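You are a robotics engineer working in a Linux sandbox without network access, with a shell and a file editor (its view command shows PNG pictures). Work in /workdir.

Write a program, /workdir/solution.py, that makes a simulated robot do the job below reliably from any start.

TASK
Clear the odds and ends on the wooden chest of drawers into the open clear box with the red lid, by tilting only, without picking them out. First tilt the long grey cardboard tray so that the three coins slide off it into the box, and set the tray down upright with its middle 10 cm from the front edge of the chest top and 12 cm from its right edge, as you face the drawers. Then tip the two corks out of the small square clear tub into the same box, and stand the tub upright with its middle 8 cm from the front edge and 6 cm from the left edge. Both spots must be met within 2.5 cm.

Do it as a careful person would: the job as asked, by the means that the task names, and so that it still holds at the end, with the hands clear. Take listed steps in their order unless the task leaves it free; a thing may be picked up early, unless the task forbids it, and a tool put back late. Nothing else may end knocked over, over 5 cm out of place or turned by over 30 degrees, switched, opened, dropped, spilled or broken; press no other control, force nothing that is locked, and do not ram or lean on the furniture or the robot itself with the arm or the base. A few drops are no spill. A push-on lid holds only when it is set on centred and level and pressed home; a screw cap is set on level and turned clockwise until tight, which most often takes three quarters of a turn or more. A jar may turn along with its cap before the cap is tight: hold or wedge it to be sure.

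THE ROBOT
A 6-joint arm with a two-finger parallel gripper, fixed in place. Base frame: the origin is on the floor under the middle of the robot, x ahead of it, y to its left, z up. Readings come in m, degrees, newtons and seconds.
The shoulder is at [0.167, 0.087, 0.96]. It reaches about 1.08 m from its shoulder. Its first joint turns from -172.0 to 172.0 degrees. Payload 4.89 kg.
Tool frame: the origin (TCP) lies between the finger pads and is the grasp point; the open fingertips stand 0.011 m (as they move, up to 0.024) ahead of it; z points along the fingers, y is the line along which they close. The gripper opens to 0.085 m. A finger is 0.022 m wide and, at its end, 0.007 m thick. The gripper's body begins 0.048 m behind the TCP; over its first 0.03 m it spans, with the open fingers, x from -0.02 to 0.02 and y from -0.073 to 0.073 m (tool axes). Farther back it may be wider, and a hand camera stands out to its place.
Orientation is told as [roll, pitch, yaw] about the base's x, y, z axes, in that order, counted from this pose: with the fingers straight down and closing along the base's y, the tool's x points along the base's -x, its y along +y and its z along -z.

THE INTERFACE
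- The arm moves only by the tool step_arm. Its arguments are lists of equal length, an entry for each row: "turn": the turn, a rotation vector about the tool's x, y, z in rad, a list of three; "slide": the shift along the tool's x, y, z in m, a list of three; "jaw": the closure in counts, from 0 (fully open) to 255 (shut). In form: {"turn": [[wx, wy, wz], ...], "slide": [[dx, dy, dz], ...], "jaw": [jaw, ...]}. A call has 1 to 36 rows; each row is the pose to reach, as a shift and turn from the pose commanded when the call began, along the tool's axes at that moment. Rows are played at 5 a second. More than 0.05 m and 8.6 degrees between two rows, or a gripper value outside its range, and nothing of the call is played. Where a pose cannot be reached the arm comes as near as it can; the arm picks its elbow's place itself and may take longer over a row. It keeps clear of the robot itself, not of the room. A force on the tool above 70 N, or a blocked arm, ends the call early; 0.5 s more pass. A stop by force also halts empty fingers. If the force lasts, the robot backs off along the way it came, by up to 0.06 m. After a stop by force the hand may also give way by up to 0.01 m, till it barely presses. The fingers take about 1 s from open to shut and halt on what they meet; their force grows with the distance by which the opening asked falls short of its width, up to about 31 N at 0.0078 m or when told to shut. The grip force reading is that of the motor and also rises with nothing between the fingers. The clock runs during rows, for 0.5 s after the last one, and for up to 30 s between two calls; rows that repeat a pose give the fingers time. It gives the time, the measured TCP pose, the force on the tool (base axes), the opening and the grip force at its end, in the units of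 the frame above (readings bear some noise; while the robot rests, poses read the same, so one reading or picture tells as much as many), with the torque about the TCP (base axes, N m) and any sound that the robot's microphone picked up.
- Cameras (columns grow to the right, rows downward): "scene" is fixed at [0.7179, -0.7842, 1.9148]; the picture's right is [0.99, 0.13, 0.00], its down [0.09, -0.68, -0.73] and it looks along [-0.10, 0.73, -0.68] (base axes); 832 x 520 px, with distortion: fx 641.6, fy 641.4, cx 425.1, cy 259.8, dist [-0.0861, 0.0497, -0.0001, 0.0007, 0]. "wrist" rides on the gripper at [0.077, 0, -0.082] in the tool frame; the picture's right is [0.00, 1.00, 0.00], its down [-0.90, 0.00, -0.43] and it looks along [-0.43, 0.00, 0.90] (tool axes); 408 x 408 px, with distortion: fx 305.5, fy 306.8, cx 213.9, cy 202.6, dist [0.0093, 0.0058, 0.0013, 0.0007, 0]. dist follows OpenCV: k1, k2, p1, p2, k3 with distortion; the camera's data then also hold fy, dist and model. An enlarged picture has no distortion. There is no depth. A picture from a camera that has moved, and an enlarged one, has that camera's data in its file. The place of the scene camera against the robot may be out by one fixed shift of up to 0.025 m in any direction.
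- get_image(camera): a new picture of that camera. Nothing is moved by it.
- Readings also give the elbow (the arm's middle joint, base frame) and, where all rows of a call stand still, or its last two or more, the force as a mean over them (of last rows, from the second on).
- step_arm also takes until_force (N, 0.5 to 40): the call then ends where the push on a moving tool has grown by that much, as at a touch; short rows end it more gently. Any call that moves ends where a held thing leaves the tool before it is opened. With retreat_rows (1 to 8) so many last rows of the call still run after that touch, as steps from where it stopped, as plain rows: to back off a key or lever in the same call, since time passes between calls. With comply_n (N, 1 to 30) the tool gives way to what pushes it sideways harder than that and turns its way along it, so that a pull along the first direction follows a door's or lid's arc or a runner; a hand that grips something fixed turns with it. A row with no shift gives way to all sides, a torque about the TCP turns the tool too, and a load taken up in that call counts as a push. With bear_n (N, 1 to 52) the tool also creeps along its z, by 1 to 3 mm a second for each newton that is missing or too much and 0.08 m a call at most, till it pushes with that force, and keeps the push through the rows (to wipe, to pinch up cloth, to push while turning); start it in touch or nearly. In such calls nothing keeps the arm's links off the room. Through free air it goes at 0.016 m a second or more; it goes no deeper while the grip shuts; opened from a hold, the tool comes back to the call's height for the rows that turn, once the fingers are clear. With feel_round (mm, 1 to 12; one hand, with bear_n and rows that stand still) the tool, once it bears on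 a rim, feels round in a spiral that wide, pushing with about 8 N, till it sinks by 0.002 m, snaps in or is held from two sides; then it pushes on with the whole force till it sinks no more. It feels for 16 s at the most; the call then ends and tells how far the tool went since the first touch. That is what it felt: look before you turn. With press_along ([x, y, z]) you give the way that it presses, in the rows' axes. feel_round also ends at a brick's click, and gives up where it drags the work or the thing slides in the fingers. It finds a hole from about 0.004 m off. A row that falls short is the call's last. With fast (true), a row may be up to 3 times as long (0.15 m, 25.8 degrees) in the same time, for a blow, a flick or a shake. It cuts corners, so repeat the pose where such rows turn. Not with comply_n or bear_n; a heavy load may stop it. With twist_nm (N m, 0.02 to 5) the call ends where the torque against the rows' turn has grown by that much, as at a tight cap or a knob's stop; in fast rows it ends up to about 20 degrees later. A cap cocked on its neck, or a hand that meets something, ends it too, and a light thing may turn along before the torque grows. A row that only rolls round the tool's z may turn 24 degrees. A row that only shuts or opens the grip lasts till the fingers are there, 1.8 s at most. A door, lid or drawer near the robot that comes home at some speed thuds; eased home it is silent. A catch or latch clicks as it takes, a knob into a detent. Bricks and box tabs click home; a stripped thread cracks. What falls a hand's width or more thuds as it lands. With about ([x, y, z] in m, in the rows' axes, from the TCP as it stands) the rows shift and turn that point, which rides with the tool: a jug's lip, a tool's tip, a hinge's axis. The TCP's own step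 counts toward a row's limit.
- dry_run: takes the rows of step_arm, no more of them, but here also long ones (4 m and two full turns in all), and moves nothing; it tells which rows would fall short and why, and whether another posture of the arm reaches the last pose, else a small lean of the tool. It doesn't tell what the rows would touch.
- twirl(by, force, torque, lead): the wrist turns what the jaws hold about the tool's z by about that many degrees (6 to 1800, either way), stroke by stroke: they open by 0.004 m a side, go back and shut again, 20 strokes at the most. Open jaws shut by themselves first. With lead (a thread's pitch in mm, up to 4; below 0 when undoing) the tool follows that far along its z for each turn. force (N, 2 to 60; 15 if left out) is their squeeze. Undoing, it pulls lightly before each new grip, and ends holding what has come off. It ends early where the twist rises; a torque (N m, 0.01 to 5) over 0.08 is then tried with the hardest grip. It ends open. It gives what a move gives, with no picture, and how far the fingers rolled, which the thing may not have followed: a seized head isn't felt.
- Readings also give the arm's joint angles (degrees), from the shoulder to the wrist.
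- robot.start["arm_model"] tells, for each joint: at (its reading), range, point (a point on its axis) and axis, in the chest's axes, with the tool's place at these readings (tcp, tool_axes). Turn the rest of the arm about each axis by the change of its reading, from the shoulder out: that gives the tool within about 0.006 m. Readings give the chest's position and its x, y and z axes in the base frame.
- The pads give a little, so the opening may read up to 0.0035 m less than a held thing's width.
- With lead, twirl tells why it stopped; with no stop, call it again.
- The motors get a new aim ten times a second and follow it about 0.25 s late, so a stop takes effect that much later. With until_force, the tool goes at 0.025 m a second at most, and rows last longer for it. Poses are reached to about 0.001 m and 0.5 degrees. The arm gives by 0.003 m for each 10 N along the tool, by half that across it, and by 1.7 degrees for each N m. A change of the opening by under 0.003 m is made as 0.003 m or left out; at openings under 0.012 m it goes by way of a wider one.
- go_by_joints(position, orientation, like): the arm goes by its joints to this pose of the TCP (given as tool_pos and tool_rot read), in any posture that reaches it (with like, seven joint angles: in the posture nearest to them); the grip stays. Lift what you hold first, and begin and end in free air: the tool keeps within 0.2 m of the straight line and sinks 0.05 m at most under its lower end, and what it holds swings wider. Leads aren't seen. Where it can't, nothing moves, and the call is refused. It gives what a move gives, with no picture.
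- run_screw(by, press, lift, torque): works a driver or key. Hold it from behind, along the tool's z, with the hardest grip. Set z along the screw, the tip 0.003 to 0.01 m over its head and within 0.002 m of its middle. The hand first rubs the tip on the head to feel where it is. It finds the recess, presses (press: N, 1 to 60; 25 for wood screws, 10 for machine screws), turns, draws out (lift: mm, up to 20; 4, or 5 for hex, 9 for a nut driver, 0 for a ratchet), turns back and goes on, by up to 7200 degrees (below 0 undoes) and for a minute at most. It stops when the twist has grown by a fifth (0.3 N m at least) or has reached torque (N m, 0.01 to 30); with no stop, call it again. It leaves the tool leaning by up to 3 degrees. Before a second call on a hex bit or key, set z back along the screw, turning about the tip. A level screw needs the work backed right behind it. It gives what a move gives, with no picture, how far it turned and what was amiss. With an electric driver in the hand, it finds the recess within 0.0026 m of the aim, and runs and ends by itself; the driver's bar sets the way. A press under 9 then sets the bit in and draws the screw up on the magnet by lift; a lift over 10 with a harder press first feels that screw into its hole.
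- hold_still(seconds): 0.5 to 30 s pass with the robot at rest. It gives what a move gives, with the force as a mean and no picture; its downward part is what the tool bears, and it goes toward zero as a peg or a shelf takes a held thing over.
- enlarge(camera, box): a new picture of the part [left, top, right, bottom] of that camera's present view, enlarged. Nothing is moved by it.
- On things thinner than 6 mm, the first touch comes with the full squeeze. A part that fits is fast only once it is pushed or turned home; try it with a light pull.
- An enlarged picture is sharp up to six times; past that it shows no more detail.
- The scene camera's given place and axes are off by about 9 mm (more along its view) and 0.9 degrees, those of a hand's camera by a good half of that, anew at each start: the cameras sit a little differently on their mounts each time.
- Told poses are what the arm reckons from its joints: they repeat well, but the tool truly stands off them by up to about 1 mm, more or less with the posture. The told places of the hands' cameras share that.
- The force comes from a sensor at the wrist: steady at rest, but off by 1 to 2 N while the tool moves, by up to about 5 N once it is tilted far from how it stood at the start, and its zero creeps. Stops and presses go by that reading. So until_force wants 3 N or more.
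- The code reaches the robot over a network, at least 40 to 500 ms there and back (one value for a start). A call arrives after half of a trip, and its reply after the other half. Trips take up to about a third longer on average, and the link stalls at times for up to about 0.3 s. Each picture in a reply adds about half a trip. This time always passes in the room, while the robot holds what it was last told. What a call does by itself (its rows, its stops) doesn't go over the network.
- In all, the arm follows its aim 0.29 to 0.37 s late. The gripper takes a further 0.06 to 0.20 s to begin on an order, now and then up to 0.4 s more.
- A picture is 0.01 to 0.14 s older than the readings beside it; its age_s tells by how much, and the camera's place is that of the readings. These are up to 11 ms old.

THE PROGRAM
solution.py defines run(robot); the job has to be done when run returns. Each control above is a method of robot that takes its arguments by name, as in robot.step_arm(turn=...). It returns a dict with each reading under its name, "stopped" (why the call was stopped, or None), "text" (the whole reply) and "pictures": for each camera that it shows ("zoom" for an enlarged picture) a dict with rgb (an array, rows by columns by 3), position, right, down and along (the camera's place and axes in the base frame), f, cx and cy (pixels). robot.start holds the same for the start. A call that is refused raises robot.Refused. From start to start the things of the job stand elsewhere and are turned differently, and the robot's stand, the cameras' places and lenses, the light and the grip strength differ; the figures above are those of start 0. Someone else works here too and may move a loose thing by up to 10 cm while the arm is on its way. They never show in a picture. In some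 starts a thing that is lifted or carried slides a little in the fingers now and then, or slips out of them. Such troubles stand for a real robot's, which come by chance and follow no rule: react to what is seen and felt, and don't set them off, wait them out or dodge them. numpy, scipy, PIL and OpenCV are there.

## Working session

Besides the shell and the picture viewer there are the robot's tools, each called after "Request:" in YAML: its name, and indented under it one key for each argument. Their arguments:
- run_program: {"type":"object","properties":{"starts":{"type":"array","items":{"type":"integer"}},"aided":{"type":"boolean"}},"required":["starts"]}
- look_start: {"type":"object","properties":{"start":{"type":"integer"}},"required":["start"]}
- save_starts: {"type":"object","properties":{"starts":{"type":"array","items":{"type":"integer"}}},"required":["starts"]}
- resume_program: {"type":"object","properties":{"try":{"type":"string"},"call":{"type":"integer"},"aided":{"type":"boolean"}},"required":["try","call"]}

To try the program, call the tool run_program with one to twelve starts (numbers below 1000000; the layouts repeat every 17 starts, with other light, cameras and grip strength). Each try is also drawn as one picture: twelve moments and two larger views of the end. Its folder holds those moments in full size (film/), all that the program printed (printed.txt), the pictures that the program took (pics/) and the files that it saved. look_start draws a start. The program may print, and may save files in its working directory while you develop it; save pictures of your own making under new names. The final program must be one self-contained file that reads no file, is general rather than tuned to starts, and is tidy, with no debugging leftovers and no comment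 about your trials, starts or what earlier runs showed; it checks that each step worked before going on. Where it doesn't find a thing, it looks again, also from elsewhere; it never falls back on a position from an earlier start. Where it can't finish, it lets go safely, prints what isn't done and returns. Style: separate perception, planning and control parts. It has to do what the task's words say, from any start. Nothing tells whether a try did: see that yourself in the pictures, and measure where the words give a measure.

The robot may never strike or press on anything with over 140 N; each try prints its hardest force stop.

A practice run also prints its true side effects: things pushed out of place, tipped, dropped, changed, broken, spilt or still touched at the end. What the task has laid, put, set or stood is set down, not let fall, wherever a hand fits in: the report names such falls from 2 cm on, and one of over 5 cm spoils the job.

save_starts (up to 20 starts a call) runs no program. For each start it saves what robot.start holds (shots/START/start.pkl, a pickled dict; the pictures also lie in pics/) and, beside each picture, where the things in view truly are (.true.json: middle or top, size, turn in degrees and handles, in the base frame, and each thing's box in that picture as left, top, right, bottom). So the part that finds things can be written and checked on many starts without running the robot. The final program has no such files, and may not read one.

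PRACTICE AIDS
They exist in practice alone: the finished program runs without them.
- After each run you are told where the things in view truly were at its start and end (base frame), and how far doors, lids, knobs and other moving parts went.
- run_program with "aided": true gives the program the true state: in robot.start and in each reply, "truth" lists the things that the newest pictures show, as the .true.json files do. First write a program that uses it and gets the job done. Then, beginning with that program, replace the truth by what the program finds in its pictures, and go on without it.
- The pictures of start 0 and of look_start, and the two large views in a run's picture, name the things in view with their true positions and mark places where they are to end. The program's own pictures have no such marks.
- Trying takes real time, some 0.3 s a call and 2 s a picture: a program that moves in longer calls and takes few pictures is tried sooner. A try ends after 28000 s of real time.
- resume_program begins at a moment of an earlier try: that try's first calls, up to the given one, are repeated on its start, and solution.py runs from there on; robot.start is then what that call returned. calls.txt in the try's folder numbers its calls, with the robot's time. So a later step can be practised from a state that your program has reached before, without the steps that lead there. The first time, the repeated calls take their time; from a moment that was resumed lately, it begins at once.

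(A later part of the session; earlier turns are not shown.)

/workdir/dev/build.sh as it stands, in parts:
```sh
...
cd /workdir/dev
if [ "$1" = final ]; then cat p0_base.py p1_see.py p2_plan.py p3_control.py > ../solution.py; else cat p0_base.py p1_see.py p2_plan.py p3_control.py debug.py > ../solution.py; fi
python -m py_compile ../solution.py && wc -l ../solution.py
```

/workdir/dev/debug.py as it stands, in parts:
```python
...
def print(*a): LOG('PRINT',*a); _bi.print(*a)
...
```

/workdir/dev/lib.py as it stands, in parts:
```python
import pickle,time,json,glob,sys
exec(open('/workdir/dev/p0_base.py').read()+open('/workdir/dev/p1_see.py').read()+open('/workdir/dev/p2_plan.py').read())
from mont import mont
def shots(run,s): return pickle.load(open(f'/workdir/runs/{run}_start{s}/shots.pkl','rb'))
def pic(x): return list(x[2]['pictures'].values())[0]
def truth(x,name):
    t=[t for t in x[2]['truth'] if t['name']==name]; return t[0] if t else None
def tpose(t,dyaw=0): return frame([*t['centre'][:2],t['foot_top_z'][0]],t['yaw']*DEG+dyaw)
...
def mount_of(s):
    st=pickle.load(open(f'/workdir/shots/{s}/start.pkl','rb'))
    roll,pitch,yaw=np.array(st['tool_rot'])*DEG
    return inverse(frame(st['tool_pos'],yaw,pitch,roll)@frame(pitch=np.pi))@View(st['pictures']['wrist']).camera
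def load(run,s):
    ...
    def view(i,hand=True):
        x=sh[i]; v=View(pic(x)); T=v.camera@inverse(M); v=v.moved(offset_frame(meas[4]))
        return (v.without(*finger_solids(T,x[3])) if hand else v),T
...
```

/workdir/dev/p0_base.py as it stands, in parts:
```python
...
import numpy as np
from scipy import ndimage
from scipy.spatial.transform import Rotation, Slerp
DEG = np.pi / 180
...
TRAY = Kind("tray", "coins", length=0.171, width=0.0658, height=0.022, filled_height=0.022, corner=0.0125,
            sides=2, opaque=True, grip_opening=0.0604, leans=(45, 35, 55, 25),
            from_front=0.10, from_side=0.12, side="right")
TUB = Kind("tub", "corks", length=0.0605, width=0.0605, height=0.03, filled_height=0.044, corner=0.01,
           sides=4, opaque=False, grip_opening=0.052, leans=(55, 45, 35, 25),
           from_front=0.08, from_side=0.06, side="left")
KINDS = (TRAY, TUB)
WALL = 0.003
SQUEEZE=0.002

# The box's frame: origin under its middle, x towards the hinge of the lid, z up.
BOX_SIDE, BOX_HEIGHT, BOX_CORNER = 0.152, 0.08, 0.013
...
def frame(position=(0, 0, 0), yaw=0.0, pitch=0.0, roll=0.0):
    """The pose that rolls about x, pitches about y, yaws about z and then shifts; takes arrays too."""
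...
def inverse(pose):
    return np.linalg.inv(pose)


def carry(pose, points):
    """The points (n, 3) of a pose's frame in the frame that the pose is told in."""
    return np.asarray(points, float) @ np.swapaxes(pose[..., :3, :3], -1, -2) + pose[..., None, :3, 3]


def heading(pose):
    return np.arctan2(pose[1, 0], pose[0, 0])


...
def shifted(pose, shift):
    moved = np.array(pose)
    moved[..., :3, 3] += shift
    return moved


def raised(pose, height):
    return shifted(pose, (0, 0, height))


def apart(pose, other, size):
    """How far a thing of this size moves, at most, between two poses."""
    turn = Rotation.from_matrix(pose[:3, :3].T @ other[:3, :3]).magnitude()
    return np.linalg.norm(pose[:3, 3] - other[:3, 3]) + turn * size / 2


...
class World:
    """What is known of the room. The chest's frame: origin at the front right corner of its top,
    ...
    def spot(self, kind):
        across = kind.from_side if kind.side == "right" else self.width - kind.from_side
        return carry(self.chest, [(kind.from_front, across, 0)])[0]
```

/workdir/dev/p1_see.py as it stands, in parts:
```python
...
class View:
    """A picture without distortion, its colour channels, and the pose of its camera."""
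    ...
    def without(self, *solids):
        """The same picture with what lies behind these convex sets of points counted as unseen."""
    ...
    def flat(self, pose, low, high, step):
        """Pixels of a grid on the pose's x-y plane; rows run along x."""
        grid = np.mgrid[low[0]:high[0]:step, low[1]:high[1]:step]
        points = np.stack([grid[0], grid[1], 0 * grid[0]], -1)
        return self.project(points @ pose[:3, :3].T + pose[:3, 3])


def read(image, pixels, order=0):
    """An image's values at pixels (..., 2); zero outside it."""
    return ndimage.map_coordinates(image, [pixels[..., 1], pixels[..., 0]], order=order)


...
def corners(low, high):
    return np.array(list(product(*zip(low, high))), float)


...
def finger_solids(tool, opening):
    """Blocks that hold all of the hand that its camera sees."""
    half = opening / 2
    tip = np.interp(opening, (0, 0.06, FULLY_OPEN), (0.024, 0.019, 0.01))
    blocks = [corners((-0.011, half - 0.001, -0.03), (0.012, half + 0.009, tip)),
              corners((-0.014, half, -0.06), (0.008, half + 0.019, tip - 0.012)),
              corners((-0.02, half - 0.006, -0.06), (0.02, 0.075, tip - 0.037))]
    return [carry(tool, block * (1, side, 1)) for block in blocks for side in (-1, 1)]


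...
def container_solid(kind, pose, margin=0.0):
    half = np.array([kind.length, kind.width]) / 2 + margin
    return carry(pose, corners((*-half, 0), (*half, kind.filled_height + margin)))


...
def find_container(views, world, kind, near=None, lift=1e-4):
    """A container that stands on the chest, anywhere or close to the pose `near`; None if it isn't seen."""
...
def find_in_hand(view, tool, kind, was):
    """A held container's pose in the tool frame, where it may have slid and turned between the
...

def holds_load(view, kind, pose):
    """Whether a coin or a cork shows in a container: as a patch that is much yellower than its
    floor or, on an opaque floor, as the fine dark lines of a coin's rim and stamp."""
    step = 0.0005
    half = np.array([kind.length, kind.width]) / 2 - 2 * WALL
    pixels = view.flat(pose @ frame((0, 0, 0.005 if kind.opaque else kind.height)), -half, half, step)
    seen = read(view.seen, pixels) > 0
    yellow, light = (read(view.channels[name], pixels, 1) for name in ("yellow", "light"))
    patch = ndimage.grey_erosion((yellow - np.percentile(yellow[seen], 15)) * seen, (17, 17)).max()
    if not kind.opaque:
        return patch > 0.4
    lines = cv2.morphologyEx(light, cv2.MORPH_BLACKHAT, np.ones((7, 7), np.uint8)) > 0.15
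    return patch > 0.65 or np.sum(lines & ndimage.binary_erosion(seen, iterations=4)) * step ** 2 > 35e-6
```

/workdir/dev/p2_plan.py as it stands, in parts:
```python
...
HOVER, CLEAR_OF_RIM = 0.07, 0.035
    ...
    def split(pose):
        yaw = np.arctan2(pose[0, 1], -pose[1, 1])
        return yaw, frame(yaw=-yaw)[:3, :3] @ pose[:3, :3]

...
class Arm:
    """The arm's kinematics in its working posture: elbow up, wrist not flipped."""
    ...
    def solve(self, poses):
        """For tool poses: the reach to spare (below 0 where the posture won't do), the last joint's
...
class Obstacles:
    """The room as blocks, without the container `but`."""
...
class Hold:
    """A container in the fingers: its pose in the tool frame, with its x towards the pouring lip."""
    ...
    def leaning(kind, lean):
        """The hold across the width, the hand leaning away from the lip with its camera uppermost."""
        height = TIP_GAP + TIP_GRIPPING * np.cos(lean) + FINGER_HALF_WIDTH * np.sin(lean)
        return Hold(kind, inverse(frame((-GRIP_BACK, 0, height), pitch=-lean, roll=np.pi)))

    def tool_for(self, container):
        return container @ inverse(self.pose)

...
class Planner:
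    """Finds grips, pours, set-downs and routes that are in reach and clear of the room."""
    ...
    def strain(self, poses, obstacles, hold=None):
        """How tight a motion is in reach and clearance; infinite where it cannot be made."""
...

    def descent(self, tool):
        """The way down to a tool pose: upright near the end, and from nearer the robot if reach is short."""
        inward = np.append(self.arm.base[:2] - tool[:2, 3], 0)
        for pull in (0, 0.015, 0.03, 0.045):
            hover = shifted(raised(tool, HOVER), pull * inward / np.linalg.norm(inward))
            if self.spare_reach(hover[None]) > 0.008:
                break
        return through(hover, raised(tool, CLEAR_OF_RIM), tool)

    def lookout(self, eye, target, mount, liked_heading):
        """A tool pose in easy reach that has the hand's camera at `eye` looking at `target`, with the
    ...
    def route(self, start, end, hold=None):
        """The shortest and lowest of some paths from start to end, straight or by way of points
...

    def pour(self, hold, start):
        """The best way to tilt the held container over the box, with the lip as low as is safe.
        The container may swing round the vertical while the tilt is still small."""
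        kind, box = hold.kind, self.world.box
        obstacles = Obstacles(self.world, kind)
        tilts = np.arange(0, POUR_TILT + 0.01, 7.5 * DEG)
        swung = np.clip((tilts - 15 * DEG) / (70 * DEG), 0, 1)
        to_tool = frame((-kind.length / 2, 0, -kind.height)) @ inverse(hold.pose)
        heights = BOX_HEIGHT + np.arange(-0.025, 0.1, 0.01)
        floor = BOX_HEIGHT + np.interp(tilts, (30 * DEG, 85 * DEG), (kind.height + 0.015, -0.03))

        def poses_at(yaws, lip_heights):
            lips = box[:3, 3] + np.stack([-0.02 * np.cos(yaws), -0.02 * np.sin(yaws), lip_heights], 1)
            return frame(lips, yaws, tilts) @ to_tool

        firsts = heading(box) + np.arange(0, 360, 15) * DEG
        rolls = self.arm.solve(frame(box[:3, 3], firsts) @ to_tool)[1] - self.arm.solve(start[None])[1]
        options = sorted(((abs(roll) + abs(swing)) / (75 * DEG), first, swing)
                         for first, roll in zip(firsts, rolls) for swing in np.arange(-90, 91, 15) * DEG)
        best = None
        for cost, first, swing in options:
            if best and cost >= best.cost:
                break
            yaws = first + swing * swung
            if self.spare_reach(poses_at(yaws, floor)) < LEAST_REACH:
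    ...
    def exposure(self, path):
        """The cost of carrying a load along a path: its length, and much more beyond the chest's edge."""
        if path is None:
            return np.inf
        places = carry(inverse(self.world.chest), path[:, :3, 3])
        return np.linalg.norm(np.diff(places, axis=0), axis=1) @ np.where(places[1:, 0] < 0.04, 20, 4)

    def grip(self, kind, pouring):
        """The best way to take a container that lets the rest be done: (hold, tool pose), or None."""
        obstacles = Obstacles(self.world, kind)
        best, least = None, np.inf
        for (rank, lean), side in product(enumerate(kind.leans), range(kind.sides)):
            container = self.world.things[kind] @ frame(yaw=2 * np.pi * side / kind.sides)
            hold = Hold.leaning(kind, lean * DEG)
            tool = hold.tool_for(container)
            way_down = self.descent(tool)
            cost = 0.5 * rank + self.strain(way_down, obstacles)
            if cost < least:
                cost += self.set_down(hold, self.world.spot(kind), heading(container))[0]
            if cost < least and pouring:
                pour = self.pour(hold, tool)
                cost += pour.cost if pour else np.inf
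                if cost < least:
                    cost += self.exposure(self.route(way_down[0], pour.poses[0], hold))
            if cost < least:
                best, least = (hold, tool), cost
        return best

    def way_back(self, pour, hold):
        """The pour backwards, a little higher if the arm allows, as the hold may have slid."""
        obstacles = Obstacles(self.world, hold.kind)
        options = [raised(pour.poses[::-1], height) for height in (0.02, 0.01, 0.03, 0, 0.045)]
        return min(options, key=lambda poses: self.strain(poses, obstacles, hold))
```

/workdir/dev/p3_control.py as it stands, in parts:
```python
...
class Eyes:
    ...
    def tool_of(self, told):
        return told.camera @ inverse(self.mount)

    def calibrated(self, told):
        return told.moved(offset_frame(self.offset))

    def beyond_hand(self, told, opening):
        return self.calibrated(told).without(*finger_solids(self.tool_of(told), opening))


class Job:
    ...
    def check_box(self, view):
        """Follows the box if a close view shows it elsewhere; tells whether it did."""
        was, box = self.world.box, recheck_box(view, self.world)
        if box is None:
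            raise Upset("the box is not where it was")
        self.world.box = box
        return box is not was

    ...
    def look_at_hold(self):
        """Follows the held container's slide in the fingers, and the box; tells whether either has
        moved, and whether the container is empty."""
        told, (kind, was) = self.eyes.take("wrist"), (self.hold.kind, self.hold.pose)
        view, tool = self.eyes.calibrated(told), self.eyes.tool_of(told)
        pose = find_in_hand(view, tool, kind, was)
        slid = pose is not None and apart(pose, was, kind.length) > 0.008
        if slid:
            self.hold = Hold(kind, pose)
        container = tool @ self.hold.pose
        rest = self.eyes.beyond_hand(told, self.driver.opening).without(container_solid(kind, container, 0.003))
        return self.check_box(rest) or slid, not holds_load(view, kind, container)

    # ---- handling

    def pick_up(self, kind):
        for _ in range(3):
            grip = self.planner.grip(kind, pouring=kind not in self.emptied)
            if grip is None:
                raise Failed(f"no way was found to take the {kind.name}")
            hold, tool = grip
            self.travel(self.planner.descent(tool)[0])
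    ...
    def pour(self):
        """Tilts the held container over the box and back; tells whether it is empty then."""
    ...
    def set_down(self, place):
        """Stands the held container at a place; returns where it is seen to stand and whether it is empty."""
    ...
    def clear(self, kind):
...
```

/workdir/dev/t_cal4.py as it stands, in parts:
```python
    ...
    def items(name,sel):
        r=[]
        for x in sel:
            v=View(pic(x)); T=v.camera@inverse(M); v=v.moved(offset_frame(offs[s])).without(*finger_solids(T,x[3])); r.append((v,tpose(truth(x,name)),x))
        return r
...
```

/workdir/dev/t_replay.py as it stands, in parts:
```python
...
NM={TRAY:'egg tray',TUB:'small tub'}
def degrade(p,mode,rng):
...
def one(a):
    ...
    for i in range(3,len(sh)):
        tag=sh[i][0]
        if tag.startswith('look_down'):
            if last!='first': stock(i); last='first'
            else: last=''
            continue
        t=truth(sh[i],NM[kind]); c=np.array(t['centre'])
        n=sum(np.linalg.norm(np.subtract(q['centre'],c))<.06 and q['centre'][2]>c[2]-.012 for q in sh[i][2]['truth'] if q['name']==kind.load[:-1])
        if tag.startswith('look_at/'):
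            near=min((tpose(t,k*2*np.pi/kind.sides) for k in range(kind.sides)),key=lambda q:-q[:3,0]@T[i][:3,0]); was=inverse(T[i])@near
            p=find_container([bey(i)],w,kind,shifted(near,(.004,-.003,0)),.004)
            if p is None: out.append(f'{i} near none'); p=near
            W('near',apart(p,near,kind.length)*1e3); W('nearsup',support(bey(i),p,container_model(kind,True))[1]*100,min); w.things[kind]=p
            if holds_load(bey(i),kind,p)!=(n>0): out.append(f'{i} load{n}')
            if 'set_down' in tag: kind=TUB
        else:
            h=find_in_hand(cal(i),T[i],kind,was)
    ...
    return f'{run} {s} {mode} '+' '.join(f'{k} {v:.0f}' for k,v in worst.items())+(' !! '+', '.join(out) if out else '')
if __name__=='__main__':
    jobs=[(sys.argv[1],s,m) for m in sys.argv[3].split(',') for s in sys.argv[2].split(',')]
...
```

View /tmp/a.png

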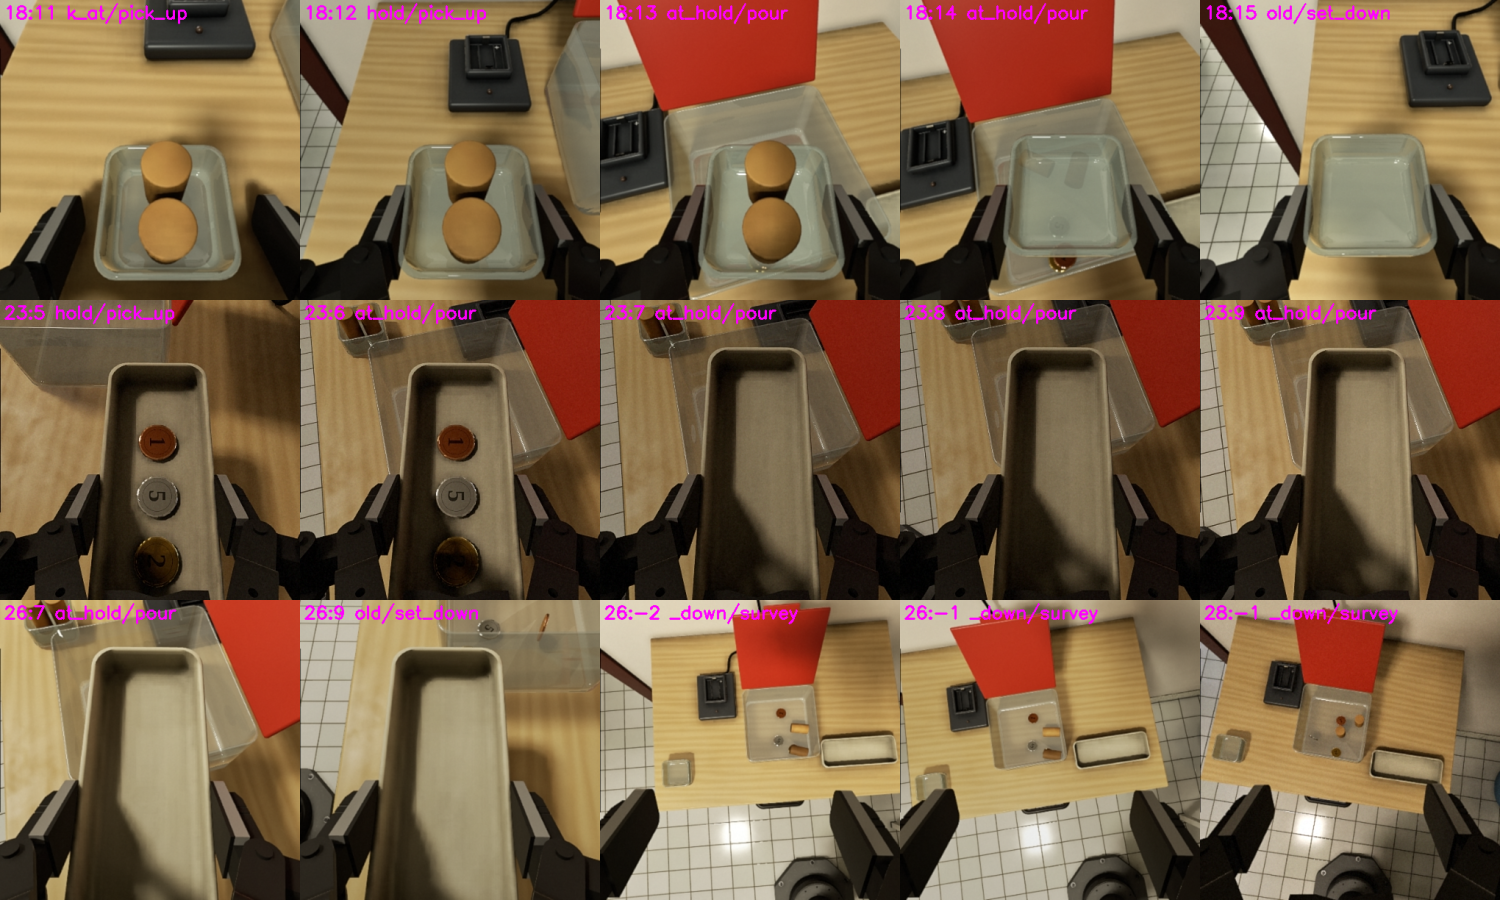

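```bash
cd /workdir/dev; cat > t_a.py <<'E'
from lib import *
for i,x in enumerate(shots('012',26)[0]):
    if i in(7,8,9,10,13,14,15): print(i,[t['centre'] for t in x[2]['truth'] if t['name']=='coin'])
print([(i,truth(x,'leftovers box')['centre'][:2]) for i,x in enumerate(shots('012',23)[0]) if truth(x,'leftovers box')])
for i,x in enumerate(shots('012',18)[0]):
    if i>=15 and truth(x,'small tub'): print(i,truth(x,'small tub')['centre'])
E
python t_a.py
cat > t_load.py <<'E'
from lib import *
from t_replay import degrade,NM
import multiprocessing as mp,os
np.set_printoptions(precision=2,suppress=True,linewidth=220)
RUNS=[tuple(os.path.basename(d).split('_start')) for d in sorted(glob.glob('/workdir/runs/01*'))]
def cases(a):
    run,s=a; sh,w,view=load(run,s); out=[]; kind=TRAY; was=None
    for i,x in enumerate(sh):
        tag=x[0]
        if not tag.startswith('look_at'): continue
        v,T=view(i,tag.startswith('look_at/'))
        ks=[k for k in NM if truth(x,NM[k])]
        if not ks: continue
        kind=min(ks,key=lambda k:np.linalg.norm(truth(x,NM[k])['centre']-T[:3,3])); t=truth(x,NM[kind]); c=np.array(t['centre'])
        n=sum(np.linalg.norm(np.subtract(q['centre'],c))<.06 and q['centre'][2]>c[2]-.012 for q in x[2]['truth'] if q['name']==kind.load[:-1])
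        if tag.startswith('look_at/'):
            near=min((tpose(t,k*2*np.pi/kind.sides) for k in range(kind.sides)),key=lambda q:-q[:3,0]@T[:3,0]); was=inverse(T)@near; was[1,3]=0
            w.things={}; p=find_container([v],w,kind,near,.004)
        else:
            h=find_in_hand(v,T,kind,was); p=None if h is None else T@h; was=was if h is None else h
        if p is not None: out.append((run,s,i,kind.name,n,{k:v for k,v in pic(x).items()},v.camera,v.seen,p))
    return out
if __name__=='__main__':
    with mp.Pool(2) as pool: C=sum(pool.map(cases,RUNS),[])
    pickle.dump(C,open('/tmp/loadcases.pkl','wb')); print(len(C))
E
OMP_NUM_THREADS=1 python t_load.py
```

```text
7 [[0.799, 0.176, 0.89], [0.823, 0.21, 0.89], [0.875, 0.201, 0.901]]
8 [[0.799, 0.176, 0.89], [0.823, 0.21, 0.89], [0.875, 0.201, 0.901]]
9 [[0.799, 0.176, 0.89], [0.823, 0.21, 0.89], [0.875, 0.201, 0.901]]
10 [[0.799, 0.176, 0.89], [0.823, 0.21, 0.89], [0.875, 0.201, 0.901]]
13 [[0.799, 0.176, 0.89], [0.823, 0.21, 0.89], [0.875, 0.201, 0.901]]
14 [[0.799, 0.176, 0.89], [0.823, 0.21, 0.89], [0.875, 0.201, 0.901]]
15 [[0.799, 0.176, 0.89], [0.823, 0.21, 0.89], [0.888, 0.198, 0.89]]
[(0, [0.85, 0.21]), (1, [0.85, 0.21]), (2, [0.85, 0.21]), (3, [0.85, 0.21]), (4, [0.85, 0.21]), (5, [0.85, 0.21]), (6, [0.85, 0.21]), (7, [0.849, 0.21]), (8, [0.849, 0.21]), (9, [0.849, 0.21]), (10, [0.849, 0.21]), (11, [0.849, 0.21]), (12, [0.849, 0.21]), (13, [0.849, 0.21]), (14, [0.849, 0.21]), (15, [0.849, 0.21]), (16, [0.849, 0.21]), (17, [0.849, 0.21]), (18, [0.849, 0.21]), (19, [0.849, 0.21]), (20, [0.849, 0.21])]
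15 [0.715, 0.449, 0.969]
16 [0.715, 0.449, 0.9]
17 [0.715, 0.449, 0.9]
18 [0.715, 0.449, 0.9]
19 [0.715, 0.449, 0.9]
20 [0.715, 0.448, 0.969]
21 [0.713, 0.449, 0.97]
22 [0.713, 0.448, 0.9]
23 [0.713, 0.448, 0.9]
24 [0.713, 0.448, 0.9]
378
```

```bash
cd /workdir/dev; cat > t_load2.py <<'E'
from lib import *
from t_replay import degrade
import multiprocessing as mp
np.set_printoptions(precision=2,suppress=True,linewidth=220)
C=pickle.load(open('/tmp/loadcases.pkl','rb'))
def circles(light,seen,step,sig=1.5,eps=0.006):
    light=cv2.GaussianBlur(light,(0,0),sig)
    gy,gx=np.gradient(light); g=gx+1j*gy
    bearing=g**2/(abs(g)**2+eps**2)*ndimage.binary_erosion(seen,iterations=3)
    best=np.zeros(light.shape)
    for r in np.arange(0.009,0.0141,0.001)/step:
        n=int(r+2); y,x=np.mgrid[-n:n+1,-n:n+1]; z=x+1j*y
        ring=(abs(abs(z)-r)<1.2); k=ring*np.exp(-2j*np.angle(z))/ring.sum()
        s=cv2.filter2D(bearing.real,-1,k.real,borderType=0)-cv2.filter2D(bearing.imag,-1,k.imag,borderType=0)
        best=np.maximum(best,s)
    return best
def score(c,mode,rng):
    run,s,i,name,n,p,cam,seen0,pose=c; kind=TRAY if name=='tray' else TUB
    view=View(degrade(p,mode,rng)); view.camera=cam; view.seen=seen0
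    step = 0.0005
    half = np.array([kind.length, kind.width]) / 2 - 2 * WALL
    pixels = view.flat(pose @ frame((0, 0, 0.005 if kind.opaque else kind.height)), -half, half, step)
    seen = read(view.seen, pixels) > 0
    yellow, light = (read(view.channels[name], pixels, 1) for name in ("yellow", "light"))
    patch = ndimage.grey_erosion((yellow - np.percentile(yellow[seen], 15)) * seen, (17, 17)).max()
    if kind is TUB: return (1,n>0,patch,0,0)
    b=circles(light,seen,step); pk=[]
    for _ in range(3):
        j=np.unravel_index(b.argmax(),b.shape); pk.append(b[j]); b[max(j[0]-30,0):j[0]+30]=0
    return (0,n>0,patch,pk[0],pk[1])
def go(mode):
    rng=np.random.default_rng(0); R=np.array([score(c,mode,rng) for c in C]); o=mode
    for k in(0,1):
        a=R[(R[:,0]==k)&(R[:,1]==1)][:,2:5-2*k]; b=R[(R[:,0]==k)&(R[:,1]==0)][:,2:4-k]
        o+=f' | k{k} full min {a.min(0)} med {np.median(a,0)} empty max {b.max(0)}'
    return o
if __name__=='__main__':
    with mp.Pool(2) as pool:
        for r in pool.imap(go,'none,blur,dark,bright,warm,cold,pale,noise'.split(',')): print(r)
E
OMP_NUM_THREADS=1 python t_load2.py
```

```text
none | k0 full min [0.87 0.93 0.76] med [0.97 0.95 0.88] empty max [0.38 0.63] | k1 full min [0.58] med [0.69] empty max [0.15]
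blur | k0 full min [0.87 0.94 0.75] med [1.01 0.96 0.89] empty max [0.39 0.64] | k1 full min [0.58] med [0.69] empty max [0.15]
dark | k0 full min [0.64 0.92 0.76] med [0.76 0.95 0.88] empty max [0.22 0.63] | k1 full min [0.52] med [0.59] empty max [0.14]
bright | k0 full min [0.97 0.93 0.76] med [1.06 0.95 0.88] empty max [0.45 0.63] | k1 full min [0.57] med [0.71] empty max [0.15]
warm | k0 full min [0.83 0.92 0.76] med [0.93 0.95 0.88] empty max [0.33 0.63] | k1 full min [0.58] med [0.68] empty max [0.14]
cold | k0 full min [0.94 0.93 0.76] med [1.03 0.96 0.88] empty max [0.47 0.63] | k1 full min [0.58] med [0.69] empty max [0.15]
pale | k0 full min [0.52 0.93 0.76] med [0.58 0.95 0.88] empty max [0.25 0.63] | k1 full min [0.38] med [0.44] empty max [0.1]
noise | k0 full min [0.81 0.92 0.76] med [0.91 0.95 0.88] empty max [0.3  0.63] | k1 full min [0.55] med [0.65] empty max [0.15]
```

```bash
cd /workdir/dev; python - <<'E'
s=open('t_load2.py').read()
old=s[s.index("def circles"):s.index("def score")]
new='''def circles(light,seen,step,sig=1.5,eps=0.006):
    down, right = np.gradient(cv2.GaussianBlur(light, (0, 0), 1.5))
    slope = right + 1j * down
    bearing = slope ** 2 / (abs(slope) ** 2 + 0.006 ** 2) * seen
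    best = 0
    for radius in np.arange(0.009, 0.0141, 0.001)/step:
        turns = np.arange(0, 360, 10) * DEG
        square = [np.real(np.roll(bearing, (-round(radius*np.sin(t)), -round(radius*np.cos(t))), (0, 1)) * np.exp(-2j * t)) for t in turns]
        best = np.maximum(best, np.reshape(square, (4, 9, *light.shape)).mean(1).min(0))
    return best
'''
s=s.replace(old,new)
s=s.replace("'none,blur,dark,bright,warm,cold,pale,noise'","'none,noise'")
open('t_load3.py','w').write(s)
E
time OMP_NUM_THREADS=1 python t_load3.py
```

```text
none | k0 full min [0.87 0.9  0.72] med [0.97 0.95 0.85] empty max [0.38 0.65] | k1 full min [0.58] med [0.69] empty max [0.15]
noise | k0 full min [0.81 0.91 0.74] med [0.91 0.94 0.84] empty max [0.3  0.68] | k1 full min [0.55] med [0.65] empty max [0.15]
real	0m21.328s
user	0m32.583s
sys	0m8.907s
```

```bash
cd /workdir/dev; cat > t_load4.py <<'E'
from t_load2 import *
import t_load2
c0=circles
def run(a):
    sig,eps,hp,mode=a
    t_load2.circles=lambda l,s,st:c0(l-cv2.GaussianBlur(l,(0,0),hp) if hp else l,s,st,sig,eps)
    rng=np.random.default_rng(0); CC=[c for c in C if c[3]=='tray']; R=np.array([score(c,mode,rng) for c in CC])
    a1=R[R[:,1]==1][:,3:]; b=R[:,3]*(R[:,1]==0)
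    return a,a1.min(0),np.median(a1,0),b.max().round(2),CC[b.argmax()][:3]
with mp.Pool(2) as pool:
    for r in pool.imap(run,[(sig,eps,hp,m) for sig,eps,hp in((1.5,.006,0),(1.5,.02,0),(1,.03,0),(1,.01,3),(1,.02,3)) for m in('none','blur')]): print(*r)
E
OMP_NUM_THREADS=1 python t_load4.py
```

```text
(1.5, 0.006, 0, 'none') [0.93 0.76] [0.95 0.88] 0.63 ('012', '23', 8)
(1.5, 0.006, 0, 'blur') [0.94 0.75] [0.96 0.89] 0.64 ('012', '23', 8)
(1.5, 0.02, 0, 'none') [0.87 0.69] [0.91 0.79] 0.57 ('012', '23', 8)
(1.5, 0.02, 0, 'blur') [0.88 0.67] [0.91 0.78] 0.57 ('012', '23', 8)
(1, 0.03, 0, 'none') [0.81 0.66] [0.86 0.72] 0.51 ('012', '23', 9)
(1, 0.03, 0, 'blur') [0.82 0.64] [0.86 0.71] 0.52 ('012', '23', 9)
(1, 0.01, 3, 'none') [0.67 0.58] [0.81 0.71] 0.38 ('012', '18', 8)
(1, 0.01, 3, 'blur') [0.65 0.57] [0.81 0.69] 0.37 ('012', '18', 8)
(1, 0.02, 3, 'none') [0.58 0.48] [0.74 0.62] 0.34 ('012', '18', 8)
(1, 0.02, 3, 'blur') [0.48 0.48] [0.71 0.58] 0.32 ('012', '18', 8)
```

```bash
cd /workdir/dev; cat > t_load5.py <<'E'
from t_load2 import *
import t_load2
c0=circles; ims=[]
def cc(l,s,st):
    b=c0(l,s,st,1.5,.02); im=cv2.cvtColor(np.clip((l-2)*70,0,255).astype(np.uint8)*s,8); j=np.unravel_index(b.argmax(),b.shape); cv2.circle(im,(int(j[1]),int(j[0])),3,(0,0,255)); cv2.putText(im,'%.2f'%b.max(),(5,20),0,.6,(0,255,0)); ims.append((b.max(),im)); return b
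t_load2.circles=cc
rng=np.random.default_rng(0)
for c in C:
    if c[3]=='tray' and c[4]==0: score(c,'none',rng)
ims.sort(key=lambda x:-x[0]); cv2.imwrite('/tmp/a.png',np.hstack([i for _,i in ims[:12]]))
E
OMP_NUM_THREADS=1 python t_load5.py
```

```text
(no output)
```

View /tmp/a.png

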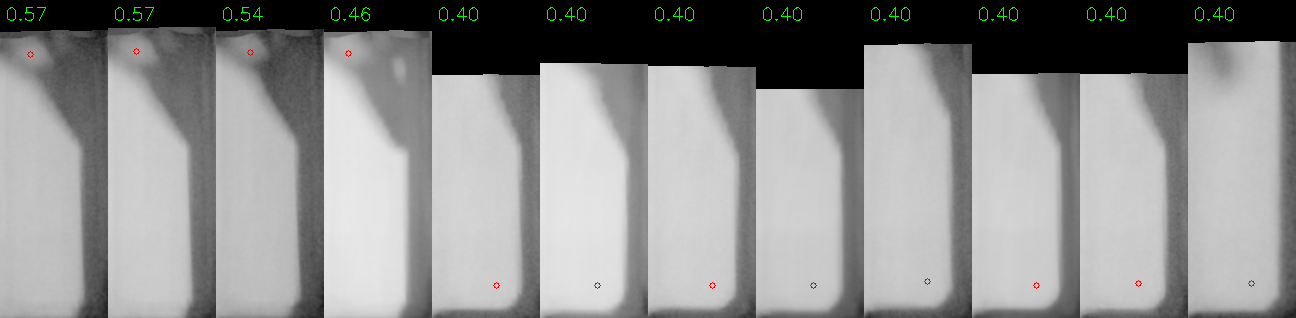

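```bash
cd /workdir/dev; python - <<'E'
s=open('p1_see.py').read()
old=s[s.index("def holds_load"):]
new='''def roundness(image, seen, radius):
    """For each pixel, how fully the image's edges run along a circle round it (1 at best)."""
    down, right = np.gradient(cv2.GaussianBlur(image, (0, 0), 1.5))
    slope = right + 1j * down
    bearing = slope ** 2 / (abs(slope) ** 2 + 0.02 ** 2) * ndimage.binary_erosion(seen, iterations=3)
    steps = np.arange(-radius - 2, radius + 3)
    spokes = steps + 1j * steps[:, None]
    ring = abs(abs(spokes) - radius) < 1.2
    return signal.fftconvolve(bearing, ring * np.exp(-2j * np.angle(spokes)), "same").real / ring.sum()


def holds_load(view, kind, pose):
    """Whether a coin or a cork shows in a container: as a patch that is much yellower than its
    floor or, on an opaque floor, as a circle of a coin's size."""
    step = 0.0005
    half = np.array([kind.length, kind.width]) / 2 - 2 * WALL
    pixels = view.flat(pose @ frame((0, 0, 0.005 if kind.opaque else kind.height)), -half, half, step)
    seen = read(view.seen, pixels) > 0
    yellow, light = (read(view.channels[name], pixels, 1) for name in ("yellow", "light"))
    patch = ndimage.grey_erosion((yellow - np.percentile(yellow[seen], 15)) * seen, (17, 17)).max()
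    if not kind.opaque:
        return patch > 0.3
    radii = np.rint(np.arange(*COIN_RADII, 2 * step) / step)
    return patch > 0.7 or any(roundness(light, seen, radius).max() > 0.65 for radius in radii)
'''
s=s.replace(old,new)
s=s.replace('''              corners((-0.02, half - 0.006, -0.06), (0.02, 0.075, tip - 0.037))]''','''              corners((-0.02, half - 0.006, -0.06), (0.02, 0.075, tip - 0.037)),
              corners((-0.02, 0, -0.06), (0.022, 0.075, -0.046))]''')
open('p1_see.py','w').write(s)
s=open('p0_base.py').read()
s=s.replace("from scipy import ndimage","from scipy import ndimage, signal")
s=s.replace("WALL = 0.003\nSQUEEZE=0.002\n","WALL = 0.003\nSQUEEZE = 0.002  # how much narrower the cardboard tray is in the grip\nCOIN_RADII = (0.009, 0.0145)\n")
open('p0_base.py','w').write(s)
s=open('p3_control.py').read()
old=s[s.index("        view, tool = self.eyes.calibrated(told), self.eyes.tool_of(told)\n        pose = find_in_hand"):s.index("    # ---- handling")]
new='''        tool = self.eyes.tool_of(told)
        pose = find_in_hand(self.eyes.calibrated(told), tool, kind, was)
        slid = pose is not None and apart(pose, was, kind.length) > 0.008
        if slid:
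            self.hold = Hold(kind, pose)
        view, container = self.eyes.beyond_hand(told, self.driver.opening), tool @ self.hold.pose
        box_moved = self.check_box(view.without(container_solid(kind, container, 0.003)))
        return slid or box_moved, not holds_load(view, kind, container)

'''
s=s.replace(old,new)
open('p3_control.py','w').write(s)
E
cat > t_load6.py <<'E'
from lib import *
from t_replay import degrade
import multiprocessing as mp
C=pickle.load(open('/tmp/loadcases.pkl','rb')); CS=[]
for key in sorted({c[:2] for c in C}):
    sh,w,view=load(*key); CS+=[(c,view(c[2])[0].seen) for c in C if c[:2]==key]
r0=roundness; V=[]
def go(mode):
    global roundness
    import lib
    rng=np.random.default_rng(0); bad=[]; mx=0
    def rr(*a): r=r0(*a); V.append(r.max()); return r
    lib.roundness=rr
    for c,seen in CS:
        run,s,i,name,n,p,cam,_,pose=c; v=View(degrade(p,mode,rng)); v.camera=cam; v.seen=seen; V.clear()
        if holds_load(v,TRAY if name=='tray' else TUB,pose)!=(n>0): bad.append(c[:5])
        if n==0 and V: mx=max(mx,max(V))
    return mode,bad,mx
with mp.Pool(2) as pool:
    for r in pool.imap(go,'none,blur,dark,pale,noise,bright'.split(',')): print(r)
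E
OMP_NUM_THREADS=1 python t_load6.py
```

```text
('none', [], np.float64(0.40231049724815265))
('blur', [], np.float64(0.4003851162077658))
('dark', [], np.float64(0.4051835955063711))
('pale', [], np.float64(0.40244316902275057))
('noise', [], np.float64(0.4083311564580596))
('bright', [], np.float64(0.40313277687791693))
```

```bash
cd /workdir/dev; sed -i 's/roundness(light, seen, radius).max() > 0.65/roundness(light, seen, radius).max() > 0.58/' p1_see.py
cat > t_a.py <<'E'
from lib import *
import os
for d in sorted(glob.glob('/workdir/runs/01*')):
    run,s=os.path.basename(d).split('_start'); sh=shots(run,s)[0]; o=[]
    for n,last in(('egg tray',4),('small tub',11),('leftovers box',99)):
        c=np.array([truth(x,n)['centre'] for x in sh[:last+1] if truth(x,n)]); o.append(int(np.ptp(c,axis=0).max()*1e3))
    if max(o)>0: print(run,s,o)
print({t['name'] for t in sh[1][2]['truth']})
E
python t_a.py
cat > t_plan3.py <<'E'
from lib import *
import multiprocessing as mp
np.set_printoptions(precision=0,suppress=True,linewidth=220)
LAY=((0,(.68,-.09)),(1,(.63,-.09)),(2,(.63,-.14)))
def rect(p,l,w): return ((p[0,3]*1e3,p[1,3]*1e3),(l*1e3,w*1e3),heading(p)/DEG)
def one(seed):
    rng=np.random.default_rng(seed); s,c=LAY[seed%3]
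    st=pickle.load(open(f'/workdir/shots/{s}/start.pkl','rb')); arm=Arm(st); ch=frame((*c,.885))
    base={'box':(.17,.3,0,.152,.152),'tray':(.25,.1,np.pi/2,.171,.066),'tub':(.08,.47,0,.06,.06),'ch':(.26,.44,0,.11,.087)}
    who=('box','tray','tub')[seed//3%3]
    while True:
        a=rng.uniform(0,6.28); r=rng.uniform(.03,.1); b=dict(base); x,y,h,l,w=b[who]; b[who]=(x+r*np.cos(a),y+r*np.sin(a),h+rng.uniform(-.3,.3),l,w)
        P={k:frame((v[0],v[1],0),v[2]) for k,v in b.items()}
        me=rect(P[who],l+.02,w+.02); pts=cv2.boxPoints(me)/1e3
        if pts.min()<0 or pts[:,0].max()>.425 or pts[:,1].max()>.6: continue
        others=[rect(P[k],*b[k][3:]) for k in b if k!=who]
        if who=='box': others+=[rect(frame((.1,.12,0),np.pi/2),.171,.066),rect(frame((.08,.54,0)),.06,.06)]
        if all(cv2.rotatedRectangleIntersection(me,o)[0]==0 for o in others): break
    w=World(ch,.6,.425,ch@P['box'],{TRAY:ch@P['tray'],TUB:ch@P['tub']},[(ch@P['ch'],(.11,.087,.035))])
    pl=Planner(arm,w); out=''; cur=pl.lookout(*carry(ch,[(.07,.25,.54),(.13,.25,0)]),mount_of(s),0); t0=time.time(); bad=False
    for kind in(TRAY,TUB):
        g=pl.grip(kind,True)
        if g is None: out+=f' {kind.name} NOGRIP'+('(any)' if pl.grip(kind,False) is None else '(pour)'); bad=True; break
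        hold,tool=g; down=pl.descent(tool); pour=pl.pour(hold,tool); back=pl.way_back(pour,hold)
        _,t3=pl.set_down(hold,w.spot(kind),heading(back[-1]@hold.pose))
        rs=[pl.route(cur,down[0]),pl.route(down[0],pour.poses[0],hold),pl.route(back[-1],pl.descent(t3)[0],hold)]
        if any(r is None for r in rs): out+=f' {kind.name} NOROUTE {[r is None for r in rs]}'; bad=True
        w.things[kind]=t3@hold.pose; cur=pl.descent(t3)[0]
    return bad,f'{seed} L{s} {who} {np.array(b[who][:2])*1e3} {(b[who][2]-base[who][2])/DEG:.0f} {out} t{time.time()-t0:.0f}'
if __name__=='__main__':
    with mp.Pool(2) as pool: R=pool.map(one,range(int(sys.argv[1])),1)
    print(sum(r[0] for r in R),'of',len(R),'max t',max(int(r[1].split(' t')[-1]) for r in R))
    for r in R:
        if r[0]: print(r[1])
E
time OMP_NUM_THREADS=1 python t_plan3.py 108
```

```text
012 23 [0, 0, 1]
{'cooker breaker', 'sockets breaker', 'coin', 'small tub', 'hall chest top', 'cork', 'leftovers box lid', 'egg tray', 'leftovers box', 'fuse board cover', 'battery charger plug'}
34 of 108 max t 19
0 L0 box [247. 290.] 5  tray NOGRIP(pour) t1
3 L0 tray [290. 124.] 10  tray NOGRIP(any) t0
4 L1 tray [313. 135.] -4  tray NOGRIP(pour) t16
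9 L0 box [111. 325.] -15  tub NOGRIP(pour) t4
12 L0 tray [288. 130.] -3  tray NOGRIP(any) t0
13 L1 tray [303. 130.] 11  tray NOGRIP(any) t0
21 L0 tray [313. 139.] 17  tray NOGRIP(any) t0
27 L0 box [214. 303.] -7  tray NOGRIP(pour) t1
29 L2 box [260. 290.] 5  tray NOGRIP(pour) t2
32 L2 tray [287. 159.] -4  tray NOGRIP(pour) t17
36 L0 box [106. 344.] 0  tub NOGRIP(pour) t3
40 L1 tray [323. 129.] 15  tray NOGRIP(any) t0
46 L1 box [235. 296.] 8  tray NOGRIP(pour) t2
49 L1 tray [321. 160.] 4  tray NOGRIP(any) t0
50 L2 tray [313. 127.] -3  tray NOGRIP(pour) t15
54 L0 box [254. 290.] 8  tray NOGRIP(pour) t1
57 L0 tray [326. 136.] 16  tray NOGRIP(any) t0
64 L1 box [243. 293.] -12  tray NOGRIP(pour) t1
65 L2 box [231. 278.] -4  tray NOGRIP(pour) t1
66 L0 tray [298. 136.] -1  tray NOGRIP(any) t0
69 L0 tub [159. 431.] 6  tub NOGRIP(any) t2
72 L0 box [226. 287.] -11  tray NOGRIP(pour) t1
74 L2 box [256. 288.] 8  tray NOGRIP(pour) t1
75 L0 tray [309. 105.] 11  tray NOGRIP(any) t0
77 L2 tray [283. 176.] -15  tray NOGRIP(pour) t12
82 L1 box [260. 298.] -10  tray NOGRIP(pour) t1
90 L0 box [124. 352.] 14  tub NOGRIP(pour) t3
91 L1 box [237. 281.] 16  tray NOGRIP(pour) t1
93 L0 tray [346. 120.] 17  tray NOGRIP(any) t0
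100 L1 box [227. 292.] -6  tub NOGRIP(pour) t6
101 L2 box [222. 281.] 10  tray NOGRIP(pour) t7
102 L0 tray [294. 158.] -15  tray NOGRIP(pour) t12
103 L1 tray [286. 131.] -15  tray NOGRIP(pour) t19
105 L0 tub [130. 424.] 4  tub NOGRIP(pour) t4
real	5m18.148s
user	10m23.400s
sys	0m0.902s
```

```bash
cd /workdir/dev; cat > t_pour.py <<'E'
# map of pour feasibility against box position
from lib import *
import multiprocessing as mp
np.set_printoptions(precision=1,suppress=True,linewidth=220)
def one(a):
    bx,kind=a; s,c=0,(.68,-.09)
    st=pickle.load(open(f'/workdir/shots/{s}/start.pkl','rb')); arm=Arm(st); ch=frame((*c,.885))
    w=World(ch,.6,.425,ch@frame((bx,.3,0)),{TRAY:ch@frame((.1,.12,0),np.pi/2),TUB:ch@frame((.08,.47,0))},[])
    pl=Planner(arm,w); o=f'{kind.name} box x {bx}:'
    for lean in(25,35,45,55,65):
        hold=Hold.leaning(kind,lean*DEG); t0=time.time(); p=pl.pour(hold,hold.tool_for(w.things[kind]))
        o+=f' {lean}:'+('-' if p is None else '%.1f(%d>%d)'%(p.cost,heading(p.poses[0]@hold.pose)/DEG,np.arctan2(*(p.poses[-1]@hold.pose)[:2,1]*(-1,1))/DEG))+' t%.1f'%(time.time()-t0)
    return o
with mp.Pool(2) as pool:
    for r in pool.imap(one,[(bx,k) for k in KINDS for bx in(.09,.13,.17,.19,.21,.23,.25,.27)]): print(r)
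E
OMP_NUM_THREADS=1 python t_pour.py
```

```text
tray box x 0.09: 25:2.9(89>180) t0.4 35:1.5(89>149) t0.2 45:1.2(89>149) t0.2 55:1.0(105>135) t0.1 65:0.4(105>105) t0.1
tray box x 0.13: 25:3.1(89>180) t0.4 35:1.7(89>165) t0.2 45:1.3(89>149) t0.1 55:1.0(105>135) t0.1 65:0.6(105>105) t0.1
tray box x 0.17: 25:- t0.4 35:3.4(89>180) t0.3 45:2.0(75>165) t0.2 55:1.5(89>135) t0.1 65:0.6(89>105) t0.0
tray box x 0.19: 25:- t0.4 35:5.9(75>165) t0.3 45:4.0(75>150) t0.3 55:2.6(75>135) t0.2 65:0.6(89>105) t0.0
tray box x 0.21: 25:- t0.1 35:- t0.2 45:- t0.1 55:- t0.1 65:- t0.2
tray box x 0.23: 25:- t0.1 35:- t0.1 45:- t0.1 55:- t0.1 65:- t0.1
tray box x 0.25: 25:- t0.1 35:- t0.1 45:- t0.1 55:- t0.1 65:- t0.1
tray box x 0.27: 25:- t0.1 35:- t0.1 45:- t0.1 55:- t0.1 65:- t0.1
tub box x 0.09: 25:- t0.5 35:- t0.4 45:6.8(-45>-135) t0.3 55:3.8(-90>180) t0.3 65:2.2(-30>-105) t0.3
tub box x 0.13: 25:- t0.4 35:- t0.4 45:6.7(-45>-135) t0.4 55:3.9(-14>-74) t0.3 65:2.2(-30>-105) t0.3
tub box x 0.17: 25:- t0.3 35:- t0.2 45:6.7(-45>-135) t0.3 55:4.9(-30>-120) t0.2 65:2.2(-30>-105) t0.2
tub box x 0.19: 25:- t0.3 35:- t0.3 45:6.7(-45>-135) t0.3 55:4.9(-30>-120) t0.2 65:2.2(-30>-105) t0.2
tub box x 0.21: 25:- t0.2 35:- t0.2 45:- t0.2 55:5.5(-30>-120) t0.2 65:2.6(-14>-90) t0.1
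tub box x 0.23: 25:- t0.1 35:- t0.1 45:- t0.1 55:- t0.1 65:- t0.2
tub box x 0.25: 25:- t0.1 35:- t0.1 45:- t0.1 55:- t0.1 65:- t0.1
tub box x 0.27: 25:- t0.1 35:- t0.1 45:- t0.1 55:- t0.1 65:- t0.1
```

```bash
cd /workdir/dev; python - <<'E'
s=open('p2_plan.py').read()
s=s.replace('''    def pour(self, hold, start):
        """The best way to tilt the held container over the box, with the lip as low as is safe.
        The container may swing round the vertical while the tilt is still small."""
        kind, box = hold.kind, self.world.box
''','''    def pour(self, hold, start):
        """A way to tilt the held container over the box's middle or, failing that, nearer the robot; or None."""
        middle = self.world.box[:3, 3]
        return self.pour_over(middle, hold, start) or self.pour_over(middle + 0.025 * self.inward(middle), hold, start)

    def pour_over(self, aim, hold, start):
        """The best way to tilt the held container over a point of the box's floor, with the lip as low
        as is safe. The container may swing round the vertical while the tilt is still small."""
        kind = hold.kind
''')
s=s.replace("lips = box[:3, 3] + np.stack([-0.02","lips = aim + np.stack([-0.02")
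s=s.replace('''        firsts = heading(box) + np.arange(0, 360, 15) * DEG
        rolls = self.arm.solve(frame(box[:3, 3], firsts) @ to_tool)''','''        firsts = heading(self.world.box) + np.arange(0, 360, 15) * DEG
        rolls = self.arm.solve(frame(aim, firsts) @ to_tool)''')
s=s.replace('''    def descent(self, tool):
        """The way down to a tool pose: upright near the end, and from nearer the robot if reach is short."""
        inward = np.append(self.arm.base[:2] - tool[:2, 3], 0)
        for pull in (0, 0.015, 0.03, 0.045):
            hover = shifted(raised(tool, HOVER), pull * inward / np.linalg.norm(inward))
''','''    def inward(self, place):
        """The level direction from a place to the robot."""
        way = (self.arm.base - place) * (1, 1, 0)
        return way / np.linalg.norm(way)

    def descent(self, tool):
        """The way down to a tool pose: upright near the end, and from nearer the robot if reach is short."""
        for pull in (0, 0.015, 0.03, 0.045):
            hover = shifted(raised(tool, HOVER), pull * self.inward(tool[:3, 3]))
''')
old=s[s.index("    def grip(self, kind, pouring):"):s.index("    def way_back")]
new='''    def grip(self, kind, pouring):
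        """The best way to take a container that lets the rest be done: (hold, tool pose), or None."""
        obstacles = Obstacles(self.world, kind)
        best, least = None, np.inf
        for (rank, lean), side in product(enumerate(kind.leans), range(kind.sides)):
            container = self.world.things[kind] @ frame(yaw=2 * np.pi * side / kind.sides)
            hold = Hold.leaning(kind, lean * DEG)
            tool = hold.tool_for(container)
            way_down = self.descent(tool)
            cost = 0.5 * rank + self.strain(way_down, obstacles)
            if cost < least:
                cost += self.set_down(hold, self.world.spot(kind), heading(container))[0]
            if cost < least and pouring:
                pour = self.pour(hold, tool)
                cost += pour.cost if pour else np.inf
                if cost < least:
                    cost += self.exposure(self.route(way_down[0], pour.poses[0], hold))
            if cost < least:
                best, least = (hold, tool), cost
        return best

'''
assert old==new
open('p2_plan.py','w').write(s)
E
sed -i 's/^print(sum/print(sum/' t_plan3.py
cat > t_plan4.py <<'E'
import t_plan3
from t_plan3 import *
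with mp.Pool(2) as pool:
    for r in pool.imap(one,[0,4,9,27,29,32,36,46,50,54,64,65,69,72,74,77,82,90,91,100,101,102,103,105]): print(r[1])
E
time OMP_NUM_THREADS=1 python t_plan4.py
```

```text
0 L0 box [247. 290.] 5  tray NOGRIP(pour) t2
4 L1 tray [313. 135.] -4  tray NOGRIP(pour) t18
9 L0 box [111. 325.] -15  t5
27 L0 box [214. 303.] -7  t11
29 L2 box [260. 290.] 5  tray NOGRIP(pour) t2
32 L2 tray [287. 159.] -4  tray NOGRIP(pour) t16
36 L0 box [106. 344.] 0  t5
46 L1 box [235. 296.] 8  t11
50 L2 tray [313. 127.] -3  tray NOGRIP(pour) t19
54 L0 box [254. 290.] 8  tray NOGRIP(pour) t2
64 L1 box [243. 293.] -12  t13
65 L2 box [231. 278.] -4  t13
69 L0 tub [159. 431.] 6  tub NOGRIP(any) t3
72 L0 box [226. 287.] -11  t8
74 L2 box [256. 288.] 8  tray NOGRIP(pour) t2
77 L2 tray [283. 176.] -15  tray NOGRIP(pour) t20
82 L1 box [260. 298.] -10  tray NOGRIP(pour) t2
90 L0 box [124. 352.] 14  t5
91 L1 box [237. 281.] 16  t16
100 L1 box [227. 292.] -6  t11
101 L2 box [222. 281.] 10  t12
102 L0 tray [294. 158.] -15  tray NOGRIP(pour) t18
103 L1 tray [286. 131.] -15  tray NOGRIP(pour) t20
105 L0 tub [130. 424.] 4  t5
real	2m1.931s
user	3m56.168s
sys	0m0.285s
```

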